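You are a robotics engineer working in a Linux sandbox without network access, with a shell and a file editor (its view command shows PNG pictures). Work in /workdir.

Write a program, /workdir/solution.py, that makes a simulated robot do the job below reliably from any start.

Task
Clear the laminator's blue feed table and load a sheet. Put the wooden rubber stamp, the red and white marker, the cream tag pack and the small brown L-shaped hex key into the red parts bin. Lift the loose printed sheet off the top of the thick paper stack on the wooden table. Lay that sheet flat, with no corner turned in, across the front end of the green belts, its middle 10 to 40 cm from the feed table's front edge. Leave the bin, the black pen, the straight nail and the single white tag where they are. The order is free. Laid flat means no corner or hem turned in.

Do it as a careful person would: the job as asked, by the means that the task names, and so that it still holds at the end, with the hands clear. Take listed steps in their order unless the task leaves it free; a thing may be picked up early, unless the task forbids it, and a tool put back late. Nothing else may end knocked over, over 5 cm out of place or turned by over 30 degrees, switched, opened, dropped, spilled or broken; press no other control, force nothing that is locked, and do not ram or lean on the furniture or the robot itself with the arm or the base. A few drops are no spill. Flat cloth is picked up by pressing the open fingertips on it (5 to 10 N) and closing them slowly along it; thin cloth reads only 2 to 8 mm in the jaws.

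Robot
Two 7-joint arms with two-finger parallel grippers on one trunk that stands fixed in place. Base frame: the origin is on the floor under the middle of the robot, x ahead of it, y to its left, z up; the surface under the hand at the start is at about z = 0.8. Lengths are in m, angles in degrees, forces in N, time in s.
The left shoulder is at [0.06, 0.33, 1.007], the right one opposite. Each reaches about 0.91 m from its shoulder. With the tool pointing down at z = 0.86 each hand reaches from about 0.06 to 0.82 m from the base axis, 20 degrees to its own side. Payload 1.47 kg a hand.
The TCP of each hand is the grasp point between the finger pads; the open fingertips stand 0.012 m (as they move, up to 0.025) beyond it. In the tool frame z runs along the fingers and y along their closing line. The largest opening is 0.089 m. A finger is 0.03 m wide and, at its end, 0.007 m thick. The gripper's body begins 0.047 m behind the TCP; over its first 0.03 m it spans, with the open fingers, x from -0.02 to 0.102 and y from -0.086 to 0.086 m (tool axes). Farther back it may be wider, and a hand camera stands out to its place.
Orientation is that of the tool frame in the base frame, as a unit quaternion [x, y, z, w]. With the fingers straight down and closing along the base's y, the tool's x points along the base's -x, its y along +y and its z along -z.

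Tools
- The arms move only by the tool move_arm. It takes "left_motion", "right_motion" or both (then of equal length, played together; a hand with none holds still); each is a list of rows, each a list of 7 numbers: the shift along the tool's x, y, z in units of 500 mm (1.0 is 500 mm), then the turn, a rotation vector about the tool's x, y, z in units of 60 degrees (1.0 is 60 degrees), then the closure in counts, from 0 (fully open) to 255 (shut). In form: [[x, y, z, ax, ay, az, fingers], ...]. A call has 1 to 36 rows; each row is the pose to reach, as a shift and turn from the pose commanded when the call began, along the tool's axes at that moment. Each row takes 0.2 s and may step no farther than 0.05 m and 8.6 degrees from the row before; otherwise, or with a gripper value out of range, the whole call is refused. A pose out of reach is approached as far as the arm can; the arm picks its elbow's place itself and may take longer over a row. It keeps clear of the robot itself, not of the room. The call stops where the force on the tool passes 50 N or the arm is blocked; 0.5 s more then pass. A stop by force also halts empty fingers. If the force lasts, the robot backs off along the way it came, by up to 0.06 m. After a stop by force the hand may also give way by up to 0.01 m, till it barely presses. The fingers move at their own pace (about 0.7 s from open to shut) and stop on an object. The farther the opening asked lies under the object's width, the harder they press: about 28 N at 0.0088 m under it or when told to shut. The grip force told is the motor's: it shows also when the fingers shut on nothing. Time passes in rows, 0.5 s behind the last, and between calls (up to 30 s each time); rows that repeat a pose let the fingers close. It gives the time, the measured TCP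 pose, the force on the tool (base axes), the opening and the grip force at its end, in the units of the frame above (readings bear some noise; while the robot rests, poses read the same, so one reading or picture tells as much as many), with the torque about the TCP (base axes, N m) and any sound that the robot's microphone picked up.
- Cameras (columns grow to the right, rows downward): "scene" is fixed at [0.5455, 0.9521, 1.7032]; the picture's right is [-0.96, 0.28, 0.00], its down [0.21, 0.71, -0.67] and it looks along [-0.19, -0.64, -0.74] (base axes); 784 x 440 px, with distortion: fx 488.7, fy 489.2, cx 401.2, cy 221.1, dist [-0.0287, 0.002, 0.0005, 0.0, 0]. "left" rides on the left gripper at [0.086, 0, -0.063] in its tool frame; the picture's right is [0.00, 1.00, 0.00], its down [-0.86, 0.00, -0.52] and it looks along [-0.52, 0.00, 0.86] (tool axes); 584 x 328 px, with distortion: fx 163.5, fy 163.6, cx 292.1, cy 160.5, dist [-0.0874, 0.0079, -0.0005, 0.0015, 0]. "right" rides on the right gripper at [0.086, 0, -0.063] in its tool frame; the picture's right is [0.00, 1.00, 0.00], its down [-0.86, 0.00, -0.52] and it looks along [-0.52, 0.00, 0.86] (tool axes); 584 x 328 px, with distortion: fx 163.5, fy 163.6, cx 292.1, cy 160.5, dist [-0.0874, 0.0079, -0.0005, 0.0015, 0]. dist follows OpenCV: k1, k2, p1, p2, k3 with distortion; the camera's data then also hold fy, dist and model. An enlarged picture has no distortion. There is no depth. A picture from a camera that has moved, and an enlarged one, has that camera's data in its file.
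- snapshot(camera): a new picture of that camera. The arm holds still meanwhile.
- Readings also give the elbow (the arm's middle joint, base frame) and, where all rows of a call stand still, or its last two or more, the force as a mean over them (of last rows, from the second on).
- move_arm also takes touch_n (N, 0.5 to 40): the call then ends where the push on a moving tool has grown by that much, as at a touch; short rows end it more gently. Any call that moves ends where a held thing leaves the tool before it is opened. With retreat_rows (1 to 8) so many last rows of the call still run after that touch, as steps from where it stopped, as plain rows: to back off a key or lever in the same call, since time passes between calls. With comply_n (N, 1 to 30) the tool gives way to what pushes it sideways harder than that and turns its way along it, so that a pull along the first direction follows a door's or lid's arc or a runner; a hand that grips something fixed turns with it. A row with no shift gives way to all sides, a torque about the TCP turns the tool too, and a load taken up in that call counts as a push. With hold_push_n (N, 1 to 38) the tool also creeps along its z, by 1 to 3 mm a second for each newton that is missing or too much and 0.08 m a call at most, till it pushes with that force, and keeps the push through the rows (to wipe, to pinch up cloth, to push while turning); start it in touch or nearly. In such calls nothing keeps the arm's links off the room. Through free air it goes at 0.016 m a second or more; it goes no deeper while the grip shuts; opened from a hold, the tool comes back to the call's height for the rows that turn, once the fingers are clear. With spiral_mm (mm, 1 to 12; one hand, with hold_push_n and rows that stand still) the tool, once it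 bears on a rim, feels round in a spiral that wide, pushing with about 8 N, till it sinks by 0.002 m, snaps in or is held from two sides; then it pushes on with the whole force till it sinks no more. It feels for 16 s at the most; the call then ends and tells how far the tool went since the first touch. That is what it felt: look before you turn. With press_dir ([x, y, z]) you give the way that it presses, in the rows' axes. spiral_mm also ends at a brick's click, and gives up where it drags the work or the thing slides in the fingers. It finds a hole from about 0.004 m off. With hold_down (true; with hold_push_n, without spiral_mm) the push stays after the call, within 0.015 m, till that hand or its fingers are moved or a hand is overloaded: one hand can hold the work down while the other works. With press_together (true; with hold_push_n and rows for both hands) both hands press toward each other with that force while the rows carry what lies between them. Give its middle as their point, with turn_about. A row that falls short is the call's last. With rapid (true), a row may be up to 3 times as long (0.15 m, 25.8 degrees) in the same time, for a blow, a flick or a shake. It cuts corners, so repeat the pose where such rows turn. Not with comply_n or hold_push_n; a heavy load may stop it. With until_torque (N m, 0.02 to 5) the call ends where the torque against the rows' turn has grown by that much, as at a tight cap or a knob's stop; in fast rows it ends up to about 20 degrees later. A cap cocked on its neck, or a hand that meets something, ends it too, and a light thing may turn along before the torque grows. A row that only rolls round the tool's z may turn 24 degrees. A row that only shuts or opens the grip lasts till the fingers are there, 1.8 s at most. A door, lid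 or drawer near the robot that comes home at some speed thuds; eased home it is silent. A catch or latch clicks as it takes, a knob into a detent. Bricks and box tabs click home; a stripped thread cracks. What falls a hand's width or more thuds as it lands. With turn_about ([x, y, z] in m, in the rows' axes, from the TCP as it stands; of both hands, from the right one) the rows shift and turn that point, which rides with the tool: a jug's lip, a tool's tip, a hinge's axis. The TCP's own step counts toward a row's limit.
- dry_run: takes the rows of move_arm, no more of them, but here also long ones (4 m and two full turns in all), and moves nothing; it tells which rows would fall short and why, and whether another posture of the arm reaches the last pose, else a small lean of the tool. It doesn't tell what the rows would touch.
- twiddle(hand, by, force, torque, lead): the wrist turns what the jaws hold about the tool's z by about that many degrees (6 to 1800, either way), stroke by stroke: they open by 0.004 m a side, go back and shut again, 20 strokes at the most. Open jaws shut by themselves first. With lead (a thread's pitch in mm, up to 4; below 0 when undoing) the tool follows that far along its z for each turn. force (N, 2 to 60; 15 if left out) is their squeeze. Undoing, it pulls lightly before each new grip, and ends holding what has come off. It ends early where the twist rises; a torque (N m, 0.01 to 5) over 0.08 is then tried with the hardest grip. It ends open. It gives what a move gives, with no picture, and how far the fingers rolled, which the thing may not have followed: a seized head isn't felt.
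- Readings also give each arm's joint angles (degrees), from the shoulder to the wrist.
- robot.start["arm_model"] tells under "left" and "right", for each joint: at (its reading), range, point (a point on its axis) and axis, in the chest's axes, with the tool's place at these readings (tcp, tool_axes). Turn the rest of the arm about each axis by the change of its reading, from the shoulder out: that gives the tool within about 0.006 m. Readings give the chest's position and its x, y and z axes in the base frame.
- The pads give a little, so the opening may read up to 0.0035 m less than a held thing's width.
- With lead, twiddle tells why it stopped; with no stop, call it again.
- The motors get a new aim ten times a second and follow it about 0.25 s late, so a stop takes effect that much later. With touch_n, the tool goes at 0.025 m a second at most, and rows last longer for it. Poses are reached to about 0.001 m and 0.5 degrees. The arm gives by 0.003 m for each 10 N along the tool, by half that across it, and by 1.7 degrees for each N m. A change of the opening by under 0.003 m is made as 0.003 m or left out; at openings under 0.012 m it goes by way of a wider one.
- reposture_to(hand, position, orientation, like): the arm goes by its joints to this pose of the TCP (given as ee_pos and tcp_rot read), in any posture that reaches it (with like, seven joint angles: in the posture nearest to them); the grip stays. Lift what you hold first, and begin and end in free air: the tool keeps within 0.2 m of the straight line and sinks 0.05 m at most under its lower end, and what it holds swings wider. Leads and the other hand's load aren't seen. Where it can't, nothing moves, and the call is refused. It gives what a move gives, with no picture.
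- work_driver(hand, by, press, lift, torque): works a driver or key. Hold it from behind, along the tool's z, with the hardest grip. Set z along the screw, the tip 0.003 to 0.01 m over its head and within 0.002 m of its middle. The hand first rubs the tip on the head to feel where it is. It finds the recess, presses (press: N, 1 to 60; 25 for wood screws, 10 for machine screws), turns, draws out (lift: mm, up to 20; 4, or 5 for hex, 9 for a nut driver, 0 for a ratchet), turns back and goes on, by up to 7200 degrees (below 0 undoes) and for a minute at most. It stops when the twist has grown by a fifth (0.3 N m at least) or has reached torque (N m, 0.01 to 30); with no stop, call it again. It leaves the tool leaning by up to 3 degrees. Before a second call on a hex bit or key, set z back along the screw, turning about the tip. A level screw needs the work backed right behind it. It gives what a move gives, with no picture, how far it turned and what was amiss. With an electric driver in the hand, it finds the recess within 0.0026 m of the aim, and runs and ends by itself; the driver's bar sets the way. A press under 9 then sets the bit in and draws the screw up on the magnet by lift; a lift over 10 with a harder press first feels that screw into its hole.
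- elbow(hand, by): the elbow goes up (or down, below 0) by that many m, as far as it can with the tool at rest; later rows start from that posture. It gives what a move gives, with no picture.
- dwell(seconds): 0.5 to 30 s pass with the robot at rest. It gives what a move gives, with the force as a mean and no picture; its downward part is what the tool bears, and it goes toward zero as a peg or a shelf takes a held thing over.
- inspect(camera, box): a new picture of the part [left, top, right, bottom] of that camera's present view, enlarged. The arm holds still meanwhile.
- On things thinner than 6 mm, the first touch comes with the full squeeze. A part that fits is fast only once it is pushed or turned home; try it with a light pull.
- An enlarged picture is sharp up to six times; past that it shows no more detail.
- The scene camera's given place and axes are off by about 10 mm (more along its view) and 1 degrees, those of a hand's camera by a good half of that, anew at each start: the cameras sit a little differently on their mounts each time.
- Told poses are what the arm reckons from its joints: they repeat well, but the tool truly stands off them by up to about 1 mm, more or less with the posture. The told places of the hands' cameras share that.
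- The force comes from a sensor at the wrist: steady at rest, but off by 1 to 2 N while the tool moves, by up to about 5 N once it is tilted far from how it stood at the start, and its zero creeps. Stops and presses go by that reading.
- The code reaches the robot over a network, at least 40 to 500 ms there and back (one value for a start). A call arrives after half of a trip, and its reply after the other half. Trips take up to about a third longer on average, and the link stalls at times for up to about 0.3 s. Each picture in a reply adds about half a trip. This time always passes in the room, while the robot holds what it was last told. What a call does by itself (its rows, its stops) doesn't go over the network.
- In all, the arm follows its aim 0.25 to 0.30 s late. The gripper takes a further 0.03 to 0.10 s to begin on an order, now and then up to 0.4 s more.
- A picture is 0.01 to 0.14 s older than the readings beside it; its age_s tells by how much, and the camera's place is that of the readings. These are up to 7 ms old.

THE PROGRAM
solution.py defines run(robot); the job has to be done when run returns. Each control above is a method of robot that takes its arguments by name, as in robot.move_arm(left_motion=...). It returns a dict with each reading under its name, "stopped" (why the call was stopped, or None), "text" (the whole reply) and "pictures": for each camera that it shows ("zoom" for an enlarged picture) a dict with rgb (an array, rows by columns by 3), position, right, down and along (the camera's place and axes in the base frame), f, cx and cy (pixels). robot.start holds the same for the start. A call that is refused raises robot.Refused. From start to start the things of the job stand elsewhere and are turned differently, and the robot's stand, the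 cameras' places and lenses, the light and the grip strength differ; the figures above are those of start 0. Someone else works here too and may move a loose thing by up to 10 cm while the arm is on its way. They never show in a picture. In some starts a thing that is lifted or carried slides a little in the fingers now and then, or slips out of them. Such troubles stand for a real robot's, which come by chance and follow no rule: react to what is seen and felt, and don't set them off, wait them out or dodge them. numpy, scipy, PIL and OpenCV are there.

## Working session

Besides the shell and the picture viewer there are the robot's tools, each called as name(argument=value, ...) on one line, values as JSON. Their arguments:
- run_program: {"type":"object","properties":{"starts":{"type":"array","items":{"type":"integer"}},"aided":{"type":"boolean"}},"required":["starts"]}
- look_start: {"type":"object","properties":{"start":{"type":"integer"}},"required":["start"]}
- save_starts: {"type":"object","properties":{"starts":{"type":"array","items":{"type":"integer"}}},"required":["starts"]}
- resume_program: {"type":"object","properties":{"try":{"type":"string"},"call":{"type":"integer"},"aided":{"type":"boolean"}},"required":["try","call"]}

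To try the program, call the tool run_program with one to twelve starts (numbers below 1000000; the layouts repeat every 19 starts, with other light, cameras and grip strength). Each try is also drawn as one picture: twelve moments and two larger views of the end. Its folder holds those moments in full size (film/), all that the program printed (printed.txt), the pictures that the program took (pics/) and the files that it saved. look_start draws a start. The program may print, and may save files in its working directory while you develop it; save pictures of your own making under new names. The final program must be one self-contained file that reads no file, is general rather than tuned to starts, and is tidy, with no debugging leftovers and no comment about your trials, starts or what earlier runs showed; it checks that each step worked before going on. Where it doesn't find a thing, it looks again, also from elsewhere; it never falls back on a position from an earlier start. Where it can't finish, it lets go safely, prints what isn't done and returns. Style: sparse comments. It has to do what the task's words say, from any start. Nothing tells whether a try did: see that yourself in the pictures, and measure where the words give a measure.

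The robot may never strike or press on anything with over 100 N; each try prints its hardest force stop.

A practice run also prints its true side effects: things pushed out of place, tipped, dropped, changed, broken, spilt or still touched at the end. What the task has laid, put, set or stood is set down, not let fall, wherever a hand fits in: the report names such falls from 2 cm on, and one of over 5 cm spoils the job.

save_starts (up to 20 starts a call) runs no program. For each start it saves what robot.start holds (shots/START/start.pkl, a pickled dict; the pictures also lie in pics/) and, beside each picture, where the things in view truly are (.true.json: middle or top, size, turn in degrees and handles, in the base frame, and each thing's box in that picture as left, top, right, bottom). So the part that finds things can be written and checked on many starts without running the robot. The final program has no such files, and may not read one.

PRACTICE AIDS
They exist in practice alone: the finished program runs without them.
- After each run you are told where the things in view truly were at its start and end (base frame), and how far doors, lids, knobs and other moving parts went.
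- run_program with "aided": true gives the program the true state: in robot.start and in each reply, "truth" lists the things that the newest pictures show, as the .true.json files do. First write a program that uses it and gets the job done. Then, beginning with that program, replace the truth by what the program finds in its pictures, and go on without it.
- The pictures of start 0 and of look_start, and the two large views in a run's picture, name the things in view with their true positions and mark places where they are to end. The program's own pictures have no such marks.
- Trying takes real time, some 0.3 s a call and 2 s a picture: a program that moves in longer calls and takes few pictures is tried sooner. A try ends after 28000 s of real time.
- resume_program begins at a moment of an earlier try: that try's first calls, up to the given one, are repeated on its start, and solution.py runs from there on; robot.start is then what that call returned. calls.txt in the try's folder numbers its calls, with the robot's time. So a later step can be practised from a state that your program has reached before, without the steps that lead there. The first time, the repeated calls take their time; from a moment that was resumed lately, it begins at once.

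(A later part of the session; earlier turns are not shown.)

View /workdir/runs/027_start32/film.png

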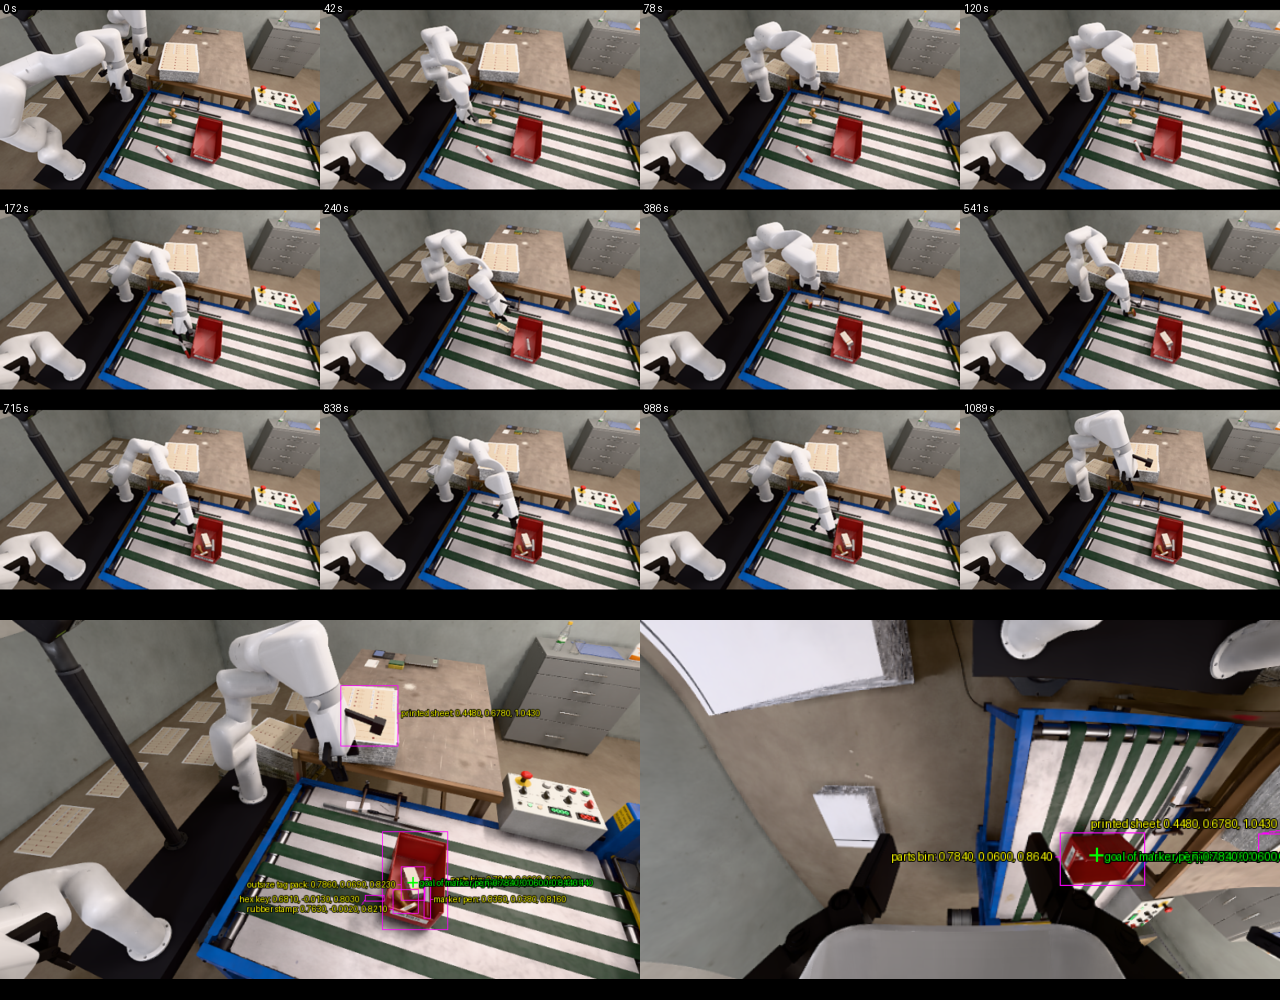

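```bash
cd /workdir && ls && wc -l src/*.py && cat build.sh && cat src/a_head.py src/b_arm.py src/c_view.py
```

```text
build.sh
dev
m.png
m2.png
m_left_0.png
m_left_12.png
m_left_18.png
m_left_6.png
m_right_0.png
m_right_12.png
m_right_18.png
m_right_6.png
m_scene_0.png
m_scene_12.png
m_scene_18.png
m_scene_6.png
pics
runs
shots
solution.py
src
start0
summ.py
   43 src/a_head.py
   76 src/b_arm.py
  149 src/c_view.py
  312 src/d_see.py
   43 src/d_sheet.py
  167 src/e_plan.py
   98 src/f_job.py
  262 src/g_clear.py
  135 src/h_load.py
   13 src/z_run.py
 1298 total
#!/bin/bash
cd /workdir
if [ "$1" = final ]; then cat src/[a-z]_*.py | grep -v '#dbg$' > solution.py; else cat src/[a-z]_*.py > solution.py; fi
python3 -m pyflakes solution.py 2>/dev/null; python3 -c "import ast;ast.parse(open('/workdir/solution.py').read())"
"""Clears the laminator's feed table into the parts bin and lays the loose sheet across the belts."""
from dataclasses import dataclass

import cv2
import numpy as np
from scipy import ndimage as ndi
from scipy.optimize import differential_evolution, least_squares, minimize
from scipy.spatial.transform import Rotation as Rot
from scipy.stats import theilslopes

TABLE = 0.801
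UP = np.array([0.0, 0.0, 1.0])
SHOULDER = {"left": np.array([0.06, 0.33, 1.007]), "right": np.array([0.06, -0.33, 1.007])}
OPEN = 0.089


class Trouble(Exception):
    """A step that cannot be carried out."""


def turn(axes, *degrees):
    angles = np.stack(np.broadcast_arrays(*degrees), -1)
    matrices = Rot.from_euler(axes, angles.reshape(-1, len(axes)), degrees=True).as_matrix()
    return matrices.reshape(*angles.shape[:-1], 3, 3)


def wrap(angle, period=360.0):
    return (angle + period / 2) % period - period / 2


def facing(yaw, pitch=0.0):
    """Tool axes with the fingers down and the camera on the side `yaw`; pitch raises the camera."""
    return turn("ZXY", yaw, 180.0, pitch)


def heading(vector):
    return np.degrees(np.arctan2(vector[..., 1], vector[..., 0]))


def line(a, b, spacing=0.007):
    return np.linspace(a, b, int(np.linalg.norm(np.subtract(a, b)) / spacing) + 2)


# ---------------------------------------------------------------- arms

class Arm:
    """Moves one hand to poses given in the base frame."""

    def __init__(self, robot, side):
        self.robot, self.side = robot, side
        self.reply = robot.start
        self.width = OPEN
        self.p, self.R = self.measured()

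    def read(self, name):
        return self.reply[f"{self.side}_{name}"]

    def measured(self):
        return np.array(self.read("ee_pos")), Rot.from_quat(self.read("tcp_rot")).as_matrix()

    def settle(self, p, R):
        """Takes (p, R) as the commanded pose if the hand got there, else the measured pose."""
        q, S = self.measured()
        miss, twist = np.linalg.norm(q - p), np.degrees(Rot.from_matrix(R.T @ S).magnitude())
        stopped = self.reply["stopped"]
        self.p, self.R = (q, S) if stopped or miss > 0.003 or twist > 1.5 else (p, R)
        return not stopped and miss < 0.008 and twist < 3

    def rows(self, poses):
        count = int(np.clip(round(255 * (1 - self.width / OPEN)), 0, 255))
        return [[*(self.R.T @ (p - self.p) / 0.5).tolist(),
                 *(Rot.from_matrix(self.R.T @ R).as_rotvec(degrees=True) / 60).tolist(), count] for p, R in poses]

    def play(self, poses, **options):
        for i in range(0, len(poses), 36):
            part = poses[i:i + 36]
            self.reply = self.robot.move_arm(**{f"{self.side}_motion": self.rows(part)}, **options)
            if self.reply["stopped"]: print("   stop", self.side, self.reply["stopped"][:90], self.read("ee_pos"), self.read("wrist_force"), self.read("opening"))  #dbg
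            if not self.settle(*part[-1]):
                if not self.reply["stopped"]: print("   short", part[-1][0], self.read("ee_pos"), self.read("joint angles"))  #dbg
                return False
        return True

    def steps(self, start, end, step):
        """Poses along a straight line; the wrist rolls the way round that keeps off its limit."""
        (p0, R0), (p1, R1) = start, end
        swing = 0.0
        if max(R0[2, 2], R1[2, 2]) < -0.6:
            out = [heading(p - SHOULDER[self.side]) for p in (p0, p1)]
            yaw = [o + wrap(heading(R[:, 0]) - o) for o, R in zip(out, (R0, R1))]
            swing = yaw[1] - yaw[0] if Rot.from_matrix(R0.T @ R1).magnitude() > 0.6 else 0.0
        rest = Rot.from_matrix(R0.T @ turn("Z", -swing) @ R1).as_rotvec()
        angle = abs(swing) + np.degrees(np.linalg.norm(rest))
        n = int(max(np.linalg.norm(p1 - p0) / step, angle / min(8.0, 250 * step + 1))) + 1
        return [(p0 + (p1 - p0) * k, turn("Z", swing * k) @ R0 @ Rot.from_rotvec(rest * k).as_matrix())
                for k in np.arange(1, n + 1) / n]

    def follow(self, waypoints, step=0.04, **options):
        poses = [(self.p, self.R)]
        for p, R in waypoints:
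            poses += self.steps(poses[-1], (np.asarray(p, float), R), step)
        return self.play(poses[1:] + poses[-1:], **options)

    def move(self, p, R=None, step=0.04, **options):
        return self.follow([(p, self.R if R is None else R)], step, **options)

    def grip(self, width, **options):
        self.width = width
        self.play([(self.p, self.R)] * 6, **options)

    def reposture(self, p, R, like):
        try:
            self.reply = self.robot.reposture_to(hand=self.side, position=np.asarray(p, float).tolist(),
                                                 orientation=Rot.from_matrix(R).as_quat().tolist(), like=like)
        except self.robot.Refused:
            return self.move(p, R)
        return self.settle(np.asarray(p, float), R)


# ---------------------------------------------------------------- shapes

def block(x, y, z):
    return np.array([(a, b, c) for a in x for b in y for c in z], float)


def rod(start, end, radius):
    angle = np.linspace(0, 2 * np.pi, 12, endpoint=False)[:, None]
    axis = np.subtract(end, start) / np.linalg.norm(np.subtract(end, start))
    ring = radius * (np.cos(angle) * np.array([0, 1, 0]) + np.sin(angle) * np.cross(axis, [0, 1, 0]))
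    return np.vstack([ring + start, ring + end])


def ball(centre, radius):
    k = np.arange(80) + 0.5
    z, angle = 1 - k / 40, 2.39996 * k
    return centre + radius * np.c_[np.sqrt(1 - z * z) * np.cos(angle), np.sqrt(1 - z * z) * np.sin(angle), z]


def placed(points, pose):
    """Points of a thing at pose (x, y, z, turn)."""
    return points @ turn("Z", pose[3]).T + pose[:3]


def path(*corners, spacing=0.008):
    return np.vstack([line(a, b, spacing)[:-1] for a, b in zip(corners, corners[1:])] + [corners[-1]])


def fingertip(width):
    """How far the fingertips stand beyond the TCP at an opening."""
    return np.sqrt(0.055 ** 2 - (width / 2 - 0.009) ** 2) - 0.03


def hand_parts(width):
    """Points on the hand's edges in tool axes: both pads, both linkages, the body, then what lies out of view."""
    y, z = width / 2, fingertip(width)
    swing = np.arcsin((y - 0.009) / 0.055) + 0.485
    knee = np.array([0.009, 0.035 + 0.056 * np.sin(swing), 0.056 * np.cos(swing) - 0.091])
    root = (0.016, y + 0.014, z - 0.04)
    pad = path((0.016, y, z - 0.02), (0.016, y, z), (0.016, y + 0.007, z), (0.016, y + 0.013, z - 0.009), root)
    link = path((0.016, y, z - 0.04), root, knee + [0.003, -0.004, 0.005], knee, (0.009, 0.045, -0.075))
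    body = path((0.024, 0.0, -0.047), (0.022, 0.048, -0.048), (0.028, 0.049, -0.08), spacing=0.012)
    rest = np.vstack([path((0.03, 0.049, -0.095), (0.036, 0.04, -0.15), (0.035, 0.035, -0.3), spacing=0.02) * [s, 1, 1]
                      for s in (1, -1)]
                     + [path((-0.03, 0.02, -0.08), (-0.058, 0.02, -0.08), (-0.058, 0.02, -0.12), spacing=0.012),
                        path((0.035, 0.006, -0.108), (0.075, 0.014, -0.072), (0.097, 0.014, -0.058), (0.11, 0.014, -0.08))])

    def mirrored(points, axis):
        return np.vstack([points, points * (1 - 2 * np.eye(3)[axis])])

    fingers = [mirrored(part, 0) * [1, side, 1] for part in (pad, link) for side in (1, -1)]
    return fingers + [mirrored(mirrored(body, 0), 1), mirrored(rest, 1)]


# ---------------------------------------------------------------- pictures

class View:
    """A picture with its camera; `mount` is the camera's shift and turn from its told place."""

    def __init__(self, picture, mount=np.zeros(6)):
        self.rgb = picture["rgb"]
        self.h, self.w = self.rgb.shape[:2]
        self.focal = np.array([picture["f"], picture.get("fy", picture["f"])])
        self.centre = np.array([picture["cx"], picture["cy"]])
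        self.dist = np.array(picture.get("dist", np.zeros(5)), float)
        axes = np.c_[picture["right"], picture["down"], picture["along"]]
        self.told = np.array(picture["position"], float), Rot.from_matrix(axes).as_matrix()
        self.hand = []
        self.correct(mount)

    def correct(self, mount):
        p, R = self.told
        self.p, self.R = p + R @ mount[:3], R @ Rot.from_rotvec(mount[3:6]).as_matrix()

    def project(self, points):
        d = (np.asarray(points, float) - self.p) @ self.R
        depth = np.maximum(d[..., 2], 1e-3)
        x, y = (d[..., 0] / depth).clip(-9, 9), (d[..., 1] / depth).clip(-9, 9)
        k1, k2, p1, p2, _ = self.dist
        r2 = x * x + y * y
        gain = np.maximum(1 + k1 * r2 + k2 * r2 * r2, 0.6)
        u = x * gain + 2 * p1 * x * y + p2 * (r2 + 2 * x * x)
        v = y * gain + 2 * p2 * x * y + p1 * (r2 + 2 * y * y)
        return (np.stack([u, v], -1) * self.focal + self.centre).clip(-9000, 9000)

    def rays(self, pixels):
        flat = ((np.asarray(pixels, float) - self.centre) / self.focal).reshape(-1, 1, 2)
        flat = cv2.undistortPointsIter(flat, np.eye(3), self.dist, None, None, (3, 30, 1e-8)).reshape(-1, 2)
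        return np.c_[flat, np.ones(len(flat))]

    def on_plane(self, pixels, z):
        d = self.rays(pixels) @ self.R.T
        return self.p + d * (z - self.p[2]) / np.minimum(d[:, 2:], -1e-3)

    def overhead(self, image, xs, ys, z):
        """The image as seen from above on the plane z: rows run along x, columns along y."""
        uv = self.project(np.stack(np.broadcast_arrays(xs[:, None], ys, z), -1)).astype(np.float32)
        return cv2.remap(image.astype(np.float32), uv[..., 0], uv[..., 1], cv2.INTER_LINEAR)

    def box(self, points):
        uv = self.project(points).reshape(-1, 2)
        size = np.array([self.w - 1, self.h - 1])
        low = uv.min(0).clip(0, size - 20)
        return np.r_[low, uv.max(0).clip(low + 20, size)].tolist()

    def outline(self, pieces):
        """Mask of convex pieces, as (window of the picture, mask within it)."""
        if self.dist.any():
            pieces = [np.linspace(p[:, None], p, 7).reshape(-1, 3) if len(p) <= 8 else p for p in pieces]
        polygons = [self.project(piece) for piece in pieces]
        every, size = np.vstack(polygons), [self.w - 1, self.h - 1]
        low, high = np.floor(every.min(0)).clip(0, size).astype(int), np.ceil(every.max(0)).clip(0, size).astype(int) + 1
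        mask = np.zeros((high - low)[::-1], np.uint8)
        for polygon in polygons:
            cv2.fillConvexPoly(mask, cv2.convexHull(np.round((polygon - low) * 16).astype(np.int32)), 1, cv2.LINE_8, 4)
        return np.s_[low[1]:high[1], low[0]:high[0]], mask.astype(bool)

    def cover(self, pieces, margin):
        """Mask of convex pieces, grown by an angle in radians."""
        mask = np.zeros((self.h, self.w), np.uint8)
        if len(pieces):
            window, part = self.outline(pieces)
            mask[window] = part
        return cv2.dilate(mask, np.ones((2 * int(margin * self.focal[0] + 1) + 1,) * 2, np.uint8)).astype(bool)


class Eye:
    """The camera on a hand."""

    def __init__(self, arm):
        self.arm, self.mount, self.white = arm, np.zeros(6), np.ones(3, np.float32)
        self.lens = View(arm.robot.start["pictures"][arm.side])
        p, R = self.lens.told
        self.seat = arm.R.T @ (p - arm.p), arm.R.T @ R

    def look(self, points=None):
        """The whole view, or an enlarged part that holds the points."""
        arm = self.arm
        if points is None:
            picture = arm.robot.snapshot(camera=arm.side)["pictures"][arm.side]
        else:
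            self.lens.told = arm.p + arm.R @ self.seat[0], arm.R @ self.seat[1]
            self.lens.correct(self.mount)
            picture = arm.robot.inspect(camera=arm.side, box=self.lens.box(points))["pictures"]["zoom"]
        view = View(picture, self.mount)
        view.hand = [part @ arm.R.T + arm.p for part in hand_parts(arm.read("opening"))[:5]]
        return view
```

```bash
cd /workdir && cat src/d_see.py
```

```text
def labelled(wood, warm):
    """The wood together with the label that it frames."""
    frame = ndi.binary_closing(warm, iterations=2)
    holes, count = ndi.label(ndi.binary_fill_holes(frame) & ~frame)
    grown = ndi.grey_dilation(holes, 9) * (warm | (holes > 0))
    wooden = np.bincount(grown[wood], minlength=count + 1) > 0.3 * np.bincount(grown[warm], minlength=count + 1)
    return wood | wooden[grown] & (grown > 0)


def colours(view, white):
    """Stores with a view its colour classes, given the colour of the bare table top."""
    rgb = cv2.GaussianBlur(view.rgb.astype(np.float32), (0, 0), 0.8) / white + 2
    R, G, B = np.moveaxis(rgb, -1, 0)
    r, b = R / G, B / G
    level = np.percentile(G, 90)
    red = ((r > 1.6) & (b > 0.7) | (r > 2.4)) & (R > 26)
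    view.balanced, view.hidden = rgb, view.cover(view.hand, 0.02)
    view.classes = {
        "red": red,
        "wood": (r > 1.13) & (b < 0.73) & (R > 30) & ~red,
        "cream": (r > 0.95) & (r < 1.17) & (b > 0.7) & (b < 0.925) & (G > 0.5 * level),
        "white": (r > 0.88) & (r < 1.25) & (b > 0.925) & (b < 1.2) & (G > 0.4 * level),
    }
    view.classes["wood"] = labelled(view.classes["wood"], r > 1.13) & ~red
    smooth = cv2.GaussianBlur(b, (0, 0), 1.3)
    bare = np.median(smooth[view.classes["white"]]).clip(0.985, 1.02) if view.classes["white"].any() else 1.0
    view.classes["ivory"] = (view.classes["cream"] | view.classes["white"]) & (smooth < bare - 0.03)
    view.votes = {name: np.where(view.hidden, 0, np.where(shown, 1, -1)).astype(np.int8)
                  for name, shown in view.classes.items()}
    view.votes["wood"][red] = 0
    return view


def blobs(mask, least):
    """Pixel lists (column, row) of a mask's patches, the largest first."""
    count, labels, stats, _ = cv2.connectedComponentsWithStats(mask.astype(np.uint8), connectivity=4)
    order = [i for i in np.argsort(-stats[:, 4]) if i and stats[i, 4] >= least]
    return [np.argwhere(labels == i)[:, ::-1] for i in order[:6]]


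# ---------------------------------------------------------------- feed table and camera mount

BELTS = np.array([-0.222, -0.09, 0.0, 0.1075, 0.209])       # from the middle of the feed table


def blue(top):
    return (top[..., 2] > 1.7 * top[..., 0]) & (top[..., 2] > 1.2 * top[..., 1]) & (top[..., 2] > 40)


def rough_table(view):
    """Front edge (x) and middle (y) of the feed table from the front bar of its blue frame, or None."""
    xs, ys = np.arange(0.0, 0.7, 0.005), np.arange(-0.8, 1.0, 0.005)
    bars = blobs(ndi.binary_opening(blue(view.overhead(view.rgb, xs, ys, TABLE)), np.ones((2, 25))), 250)
    if not bars:
        return None
    y, x = ys[bars[0][:, 0]], xs[bars[0][:, 1]]
    return (np.percentile(x, 10), (y.min() + y.max()) / 2) if 0.7 < np.ptp(y) < 0.9 else None


def front_edge(views, front, middle):
    xs, ys = front + np.arange(-0.08, 0.08, 0.001), middle + np.arange(-0.15, 0.15, 0.005)
    bars = [blue(view.overhead(view.rgb, xs, ys, TABLE)) for view in views]
    edges = np.concatenate([xs[bar.argmax(0)][bar.sum(0) > 12] for bar in bars])
    return np.median(edges) if len(edges) else front


def table_white(views, front, middle):
    xs, ys = front + np.arange(0.1, 0.45, 0.004), middle + np.arange(-0.3, 0.25, 0.004)
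    top = np.concatenate([view.overhead(view.rgb, xs, ys, TABLE).reshape(-1, 3) for view in views])
    top = top[(top.max(1) < 245) & (top.min(1) > 0.7 * top.max(1)) & (top.min(1) > 20)]
    top = top[top[:, 1] > 0.6 * np.percentile(top[:, 1], 80)]
    return np.median(top / top[:, 1:2], 0).astype(np.float32)


def belt_points(view, white, front, middle):
    """Rays (camera axes) to points on the belts' centre lines, and the points' y."""
    xs, ys = front + np.arange(0.12, 0.7, 0.008), middle + np.arange(-0.33, 0.33, 0.001)
    shown = view.rgb / white * ~view.cover(view.hand, 0.06)[..., None]
    top = ndi.gaussian_filter1d(view.overhead(shown, xs, ys, TABLE), 1.2, axis=1)
    belts = (top[..., 0] < 0.96 * top[..., 1]) & (top[..., 0] < 0.6 * ndi.grey_closing(top[..., 0], (1, 65)))
    points = []
    for x, row, belt in zip(xs, top, belts):
        for span, in ndi.find_objects(ndi.label(belt)[0]):
            if not 36 < span.stop - span.start < 58 or span.start < 16 or span.stop > len(ys) - 17:
                continue
            dark, edges = np.median(row[span, 0]), []
            for end, way in ((span.start, -1), (span.stop - 1, 1)):
                index = end + way * np.arange(-6, 15)
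                bare, light = row[index[-4:]].mean(0), row[index, 0]
                half = (bare[0] + dark) / 2
                k = np.argmax(light > half)
                if k and bare.min() > 0.86 * bare.max() and bare[0] > 1.7 * dark:
                    edges.append(index[k - 1] + way * (half - light[k - 1]) / (light[k] - light[k - 1]))
            if len(edges) == 2:
                points.append([x, ys[0] + 0.001 * np.mean(edges), TABLE])
    points = np.reshape(points, (-1, 3))
    return (points - view.p) @ view.R, points[:, 1]


def calibrate(views, white, front, middle):
    """The camera mount that makes the belts straight and the same in all views, and the belts' middle."""
    rays, ys = zip(*[belt_points(view, white, front, middle) for view in views])
    order = np.sort(np.concatenate(ys))
    counts = np.searchsorted(order, order + 0.012) - np.searchsorted(order, order - 0.012)
    lines = []
    for y in order[np.argsort(-counts)][:np.count_nonzero(counts > 20)]:
        if all(abs(y - other) > 0.06 for other in lines):
            lines.append(y)
    if len(lines) < 3:
        raise Trouble("the belts are not clear enough to check the camera against")
    nearest = [np.abs(y[:, None] - lines).argmin(1) for y in ys]

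    def misfit(a):
        errors = [a[:3] / 0.006, a[3:6] / 0.01, a[6:7] / 0.05]
        for view, d, k in zip(views, rays, nearest):
            view.correct(a[:6])
            d = d @ view.R.T
            points = view.p + d * (TABLE - view.p[2]) / d[:, 2:]
            noise = 0.0005 + 0.5 * np.linalg.norm(points - view.p, axis=1) / view.focal[0]
            errors.append((points[:, 1] - a[7:][k] - a[6] * (points[:, 0] - front - 0.3)) / noise)
        return np.concatenate(errors)

    a = least_squares(misfit, np.r_[np.zeros(7), lines], loss="soft_l1", f_scale=0.5, x_scale=0.001).x
    misfit(a)
    middles = a[7:, None] - BELTS
    return a[:6], np.median(middles[np.arange(len(lines)), abs(middles - middle).argmin(1)])


# ---------------------------------------------------------------- things

@dataclass(eq=False)
class Shape:
    """A thing in one way of lying; its x runs along it and its z starts at its foot."""
    name: str
    parts: dict                     # convex pieces by colour
    bulk: list                      # boxes that hold it, as (x range, y range, top)
    anchor: tuple = (0, 0, 0)       # middle of the main patch of its first colour
    grip: tuple = (0, 0)            # width between the jaws, and height of the gripped place
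    along: tuple = (0, 0)           # stretch of its x where it may be gripped
    pitch: tuple = (-12, 35)
    round: bool = False
    least: float = 0.15             # likeness that a match must have

    def boxes(self, pose):
        return [placed(block(x, y, (0, top)), pose) for x, y, top in self.bulk]

    def foot(self, spacing=0.012):
        (x0, x1), (y0, y1), _ = self.bulk[0]
        edge = path(*[(x, y, 0) for x, y in ((x0, y0), (x1, y0), (x1, y1), (x0, y1), (x0, y0))], spacing=spacing)
        return np.vstack([edge, line((x0, 0, 0), (x1, 0, 0), spacing)])


def bin_shell():
    def slab(x, y, top):
        points = block(x, y, (0.0, top))
        points[:, :2] *= np.where(points[:, 2:] > 0, [0.94 + 0.06 * top / 0.126, 1], [0.94, 0.96])
        return points
    w, front, back = 0.075, -0.118, 0.115
    sides = [slab((s * w, s * (w - thick)), (front, end), 0.125)
             for s in (-1, 1) for thick, end in ((0.003, back), (0.011, front + 0.003))]
    return sides + [slab((-w, w), (back - 0.003, back), 0.125), slab((-w, w), (front, back - 0.003), 0.065)]


def tipped(pieces, R):
    """The stamp's pieces when it is turned about its knob and the knob lies on the table."""
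    return [(piece - [0, 0, 0.062]) @ R.T + [0, 0, 0.0157] for piece in pieces]


STAMP_PARTS = [block((-0.031, 0.031), (-0.0155, 0.0155), (0.002, 0.02)), rod((0, 0, 0.02), (0, 0, 0.05), 0.007),
               ball(np.array([0, 0, 0.062]), 0.0157)]
BIN = Shape("bin", {"red": bin_shell()}, [((-0.075, 0.075), (-0.118, 0.118), 0.126)], (0, 0, 0.08))
STAMP = Shape("stamp", {"wood": STAMP_PARTS},
              [((-0.031, 0.031), (-0.016, 0.016), 0.021), ((-0.015, 0.015), (-0.015, 0.015), 0.078)],
              (0, 0, 0.033), (0.031, 0.062), round=True)
STAMP_ON_SIDE = Shape("stamp on its side", {"wood": tipped(STAMP_PARTS, turn("YZ", 90, 90))},
                      [((-0.062, 0.016), (-0.031, 0.031), 0.032)], (-0.035, 0, 0.016), (0.031, 0.0157), pitch=(-10, 10))
STAMP_ON_END = Shape("stamp on its end", {"wood": tipped(STAMP_PARTS, turn("Y", 108))},
                     [((-0.069, 0.016), (-0.016, 0.016), 0.064)], (-0.028, 0, 0.025), (0.031, 0.0157), pitch=(-8, 8))
PACK = Shape("tag pack", {"cream": [block((-0.046, 0.046), (-0.0195, 0.0195), (0.036,))]},
             [((-0.046, 0.046), (-0.02, 0.02), 0.036)], (0, 0, 0.036), (0.039, 0.025), (-0.028, 0.028))
PACK_ON_SIDE = Shape("tag pack on its side", {"ivory": [block((-0.046, 0.046), (-0.018, 0.018), (0.004, 0.039))]},
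                     [((-0.046, 0.046), (-0.019, 0.019), 0.039)], (0, 0, 0.025), (0.036, 0.027), (-0.025, 0.025))
MARKER = Shape("marker", {"red": [rod((0.02, 0, 0.009), (0.067, 0, 0.009), 0.009),
                                  block((-0.067, -0.061), (-0.007, 0.007), (0.013,))],
                          "white": [rod((-0.057, 0, 0.009), (0.017, 0, 0.009), 0.008)]},
               [((-0.068, 0.068), (-0.01, 0.01), 0.018)], (0.044, 0, 0.009), (0.017, 0.009), (-0.025, 0.002), (-12, 30),
               least=-0.4)
KEY = Shape("hex key", {}, [((-0.01, 0.049), (-0.012, 0.012), 0.003)], grip=(0.0215, 0.002), pitch=(0, 0))


def agreement(views, shape, pose):
    """Weighted sum of the votes under a shape's outline."""
    pieces = [(colour, placed(piece, pose)) for colour, group in shape.parts.items() for piece in group]
    total = 0.0
    for view in views:
        for colour in shape.parts:
            window, mask = view.outline([piece for own, piece in pieces if own == colour])
            total += int(view.votes[colour][window][mask].sum()) * {"white": 0.2, "ivory": 0.4}.get(colour, 1.0)
    return total


def likeness(views, shape, pose):
    """Mean vote under the worst-fitting piece of a shape; -1 if most of it is out of view."""
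    means, seen = [], []
    for colour, pieces in shape.parts.items():
        for piece in pieces:
            parts = [view.outline([placed(piece, pose)]) for view in views]
            votes = np.concatenate([view.votes[colour][window][mask] for view, (window, mask) in zip(views, parts)])
            seen.append(np.count_nonzero(votes) > 25)
            means += [votes.sum() / np.count_nonzero(votes)] if seen[-1] else []
    return min(means) if np.mean(seen) > 0.6 else -1.0


def refine(views, shape, pose, reach=0.008):
    """Climbs to the pose of best agreement."""
    pose = np.array(pose, float)
    spin = np.degrees(1 / max(np.abs(np.vstack(pieces)[:, :2]).max() for pieces in shape.parts.values()))
    best = agreement(views, shape, pose)
    while reach > 0.0003:
        along, across = turn("Z", pose[3])[:, :2].T
        moves = [(*along, 0), (*across, 0), (0, 0, 0, spin), (*across * 0.6, spin), (*across * 0.6, -spin)]
        before = best
        for move in np.array(moves) * reach:
            for trial in (pose + move, pose - move):
                score = agreement(views, shape, trial)
                if score > best:
                    best, pose = score, trial
                    break
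        if best == before:
            reach /= 2
    return pose, best


def find_shape(views, shape, allowed):
    """Best pose of a shape whose middle passes the test `allowed`, and its agreement; or None."""
    spots, found = [], []
    for view in views:
        for pixels in blobs(ndi.binary_closing(view.votes[next(iter(shape.parts))] > 0, iterations=2), 80):
            spot = view.on_plane(pixels[::1 + len(pixels) // 300], TABLE + shape.anchor[2]).mean(0)
            poses = [np.r_[spot - turn("Z", a) @ shape.anchor, a] for a in np.arange(-180.0, 180, 12)]
            poses = [pose for pose in poses if allowed(pose)]
            if not poses or any(np.linalg.norm(spot - other) < 0.008 for other in spots):
                continue
            spots.append(spot)
            scores = np.array([agreement(views, shape, pose) for pose in poses])
            peaks = np.flatnonzero((scores >= np.roll(scores, 1)) & (scores >= np.roll(scores, -1)) & (scores > 0))
            found += [refine(views, shape, poses[k]) for k in peaks[np.argsort(-scores[peaks])][:3]]
    good = [(pose, score) for pose, score in found if allowed(pose) and likeness(views, shape, pose) > shape.least]
    return max(good, key=lambda item: item[1], default=None)


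def patch_pose(view, mask, floor, height):
    """Middle and long direction of a mask's largest patch, taken to lie at a height above a floor; or None."""
    for pixels in blobs(ndi.binary_opening(ndi.binary_closing(mask, iterations=4)), 60)[:1]:
        points = view.on_plane(pixels, floor + height)[:, :2]
        spread, axes = np.linalg.eigh(np.cov(points.T))
        if spread[0] > 0.0025 ** 2 and spread[1] > 0.008 ** 2:
            return np.r_[points.mean(0), floor, heading(axes[:, 1])]
    return None


def key_trace(view, xs, ys, height, others):
    """Overhead map (0 to 1) of thin lines that are browner or darker than both their sides."""
    top = np.log(view.overhead(view.balanced, xs, ys, height + 0.002) + 4)
    disc = cv2.getStructuringElement(cv2.MORPH_ELLIPSE, (9, 9))
    tint = cv2.GaussianBlur(top[..., 0] - top[..., 1], (0, 0), 0.7)
    brown = cv2.morphologyEx(tint, cv2.MORPH_TOPHAT, disc) / 0.35
    dark = cv2.morphologyEx(top[..., 0], cv2.MORPH_BLACKHAT, disc) / 0.4 * (tint > -0.05)
    free = view.overhead(~view.cover(others, 0.002) & ~view.hidden, xs, ys, height + 0.002) > 0.99
    return ((np.maximum(brown, dark) - 0.15) / 0.85).clip(0, 1) * ndi.binary_erosion(free, iterations=2)


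def find_key(views, area, others, allowed, height=TABLE, least=0.3):
    """Pose of the hex key: its origin lies inside the bend, its x along the long leg. None if there is none."""
    xs, ys = np.arange(area[0], area[2], 0.001), np.arange(area[1], area[3], 0.001)
    grid = np.stack(np.meshgrid(xs, ys, indexing="ij"), -1)
    trace = np.max([key_trace(view, xs, ys, height, others) for view in views], 0) * allowed(grid)
    spots, padded, smooth = np.argwhere(trace > 0.3), np.pad(trace, 45), cv2.GaussianBlur(trace, (0, 0), 1.0)
    long = np.c_[np.linspace(-22, 24, 13), np.zeros(13)]
    short = np.c_[np.full(4, -27.0), np.linspace(6, 17, 4)]
    beside = np.vstack([long[2::2] + [0, 6], long[::2] - [0, 6], short[1:] + [6, 0], short - [6, 0],
                        [[35, 0], [40, 0], [-35, 0], [-27, -8], [-27, 27]]])
    pattern = np.vstack([long, short, beside])

    def score(values, side):
        """Side 0 stands for a key whose short leg points up."""
        first, second = values[..., :13].mean(-1), values[..., 13:17].mean(-1)
        if side == 0:
            return 0.6 * np.percentile(values[..., :13], 20, axis=-1) - 2 * values[..., 17:].mean(-1)
        return 0.5 * np.minimum(first, second) + 0.35 * first + 0.15 * second - values[..., 17:].mean(-1)

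    def offsets(angle, side):
        return (pattern * [1, side or 1]) @ turn("Z", angle)[:2, :2].T

    if not len(spots):
        return None
    best = []
    for side in (1, -1, 0):
        for angle in np.arange(-180.0, 180, 4):
            index = spots[:, None] + np.round(offsets(angle, side)).astype(int) + 45
            scores = score(padded[index[..., 0], index[..., 1]], side)
            best.append((scores.max(), *spots[scores.argmax()], angle, side))
    quality, *start, side = max(best)
    print("   key quality", round(quality, 2), side)  #dbg
    if quality < least:
        return None
    a = minimize(lambda a: -score(ndi.map_coordinates(smooth, (offsets(a[2], side) + a[:2]).T, order=1), side), start,
                 method="Nelder-Mead", options={"initial_simplex": start + np.vstack([np.zeros(3), 2 * np.eye(3)])}).x
    middle = np.array([xs[0] + 0.001 * a[0], ys[0] + 0.001 * a[1], height, a[2]])
    return np.r_[placed(np.array([-0.02, 0.009 * side, 0]), middle), a[2]]
```

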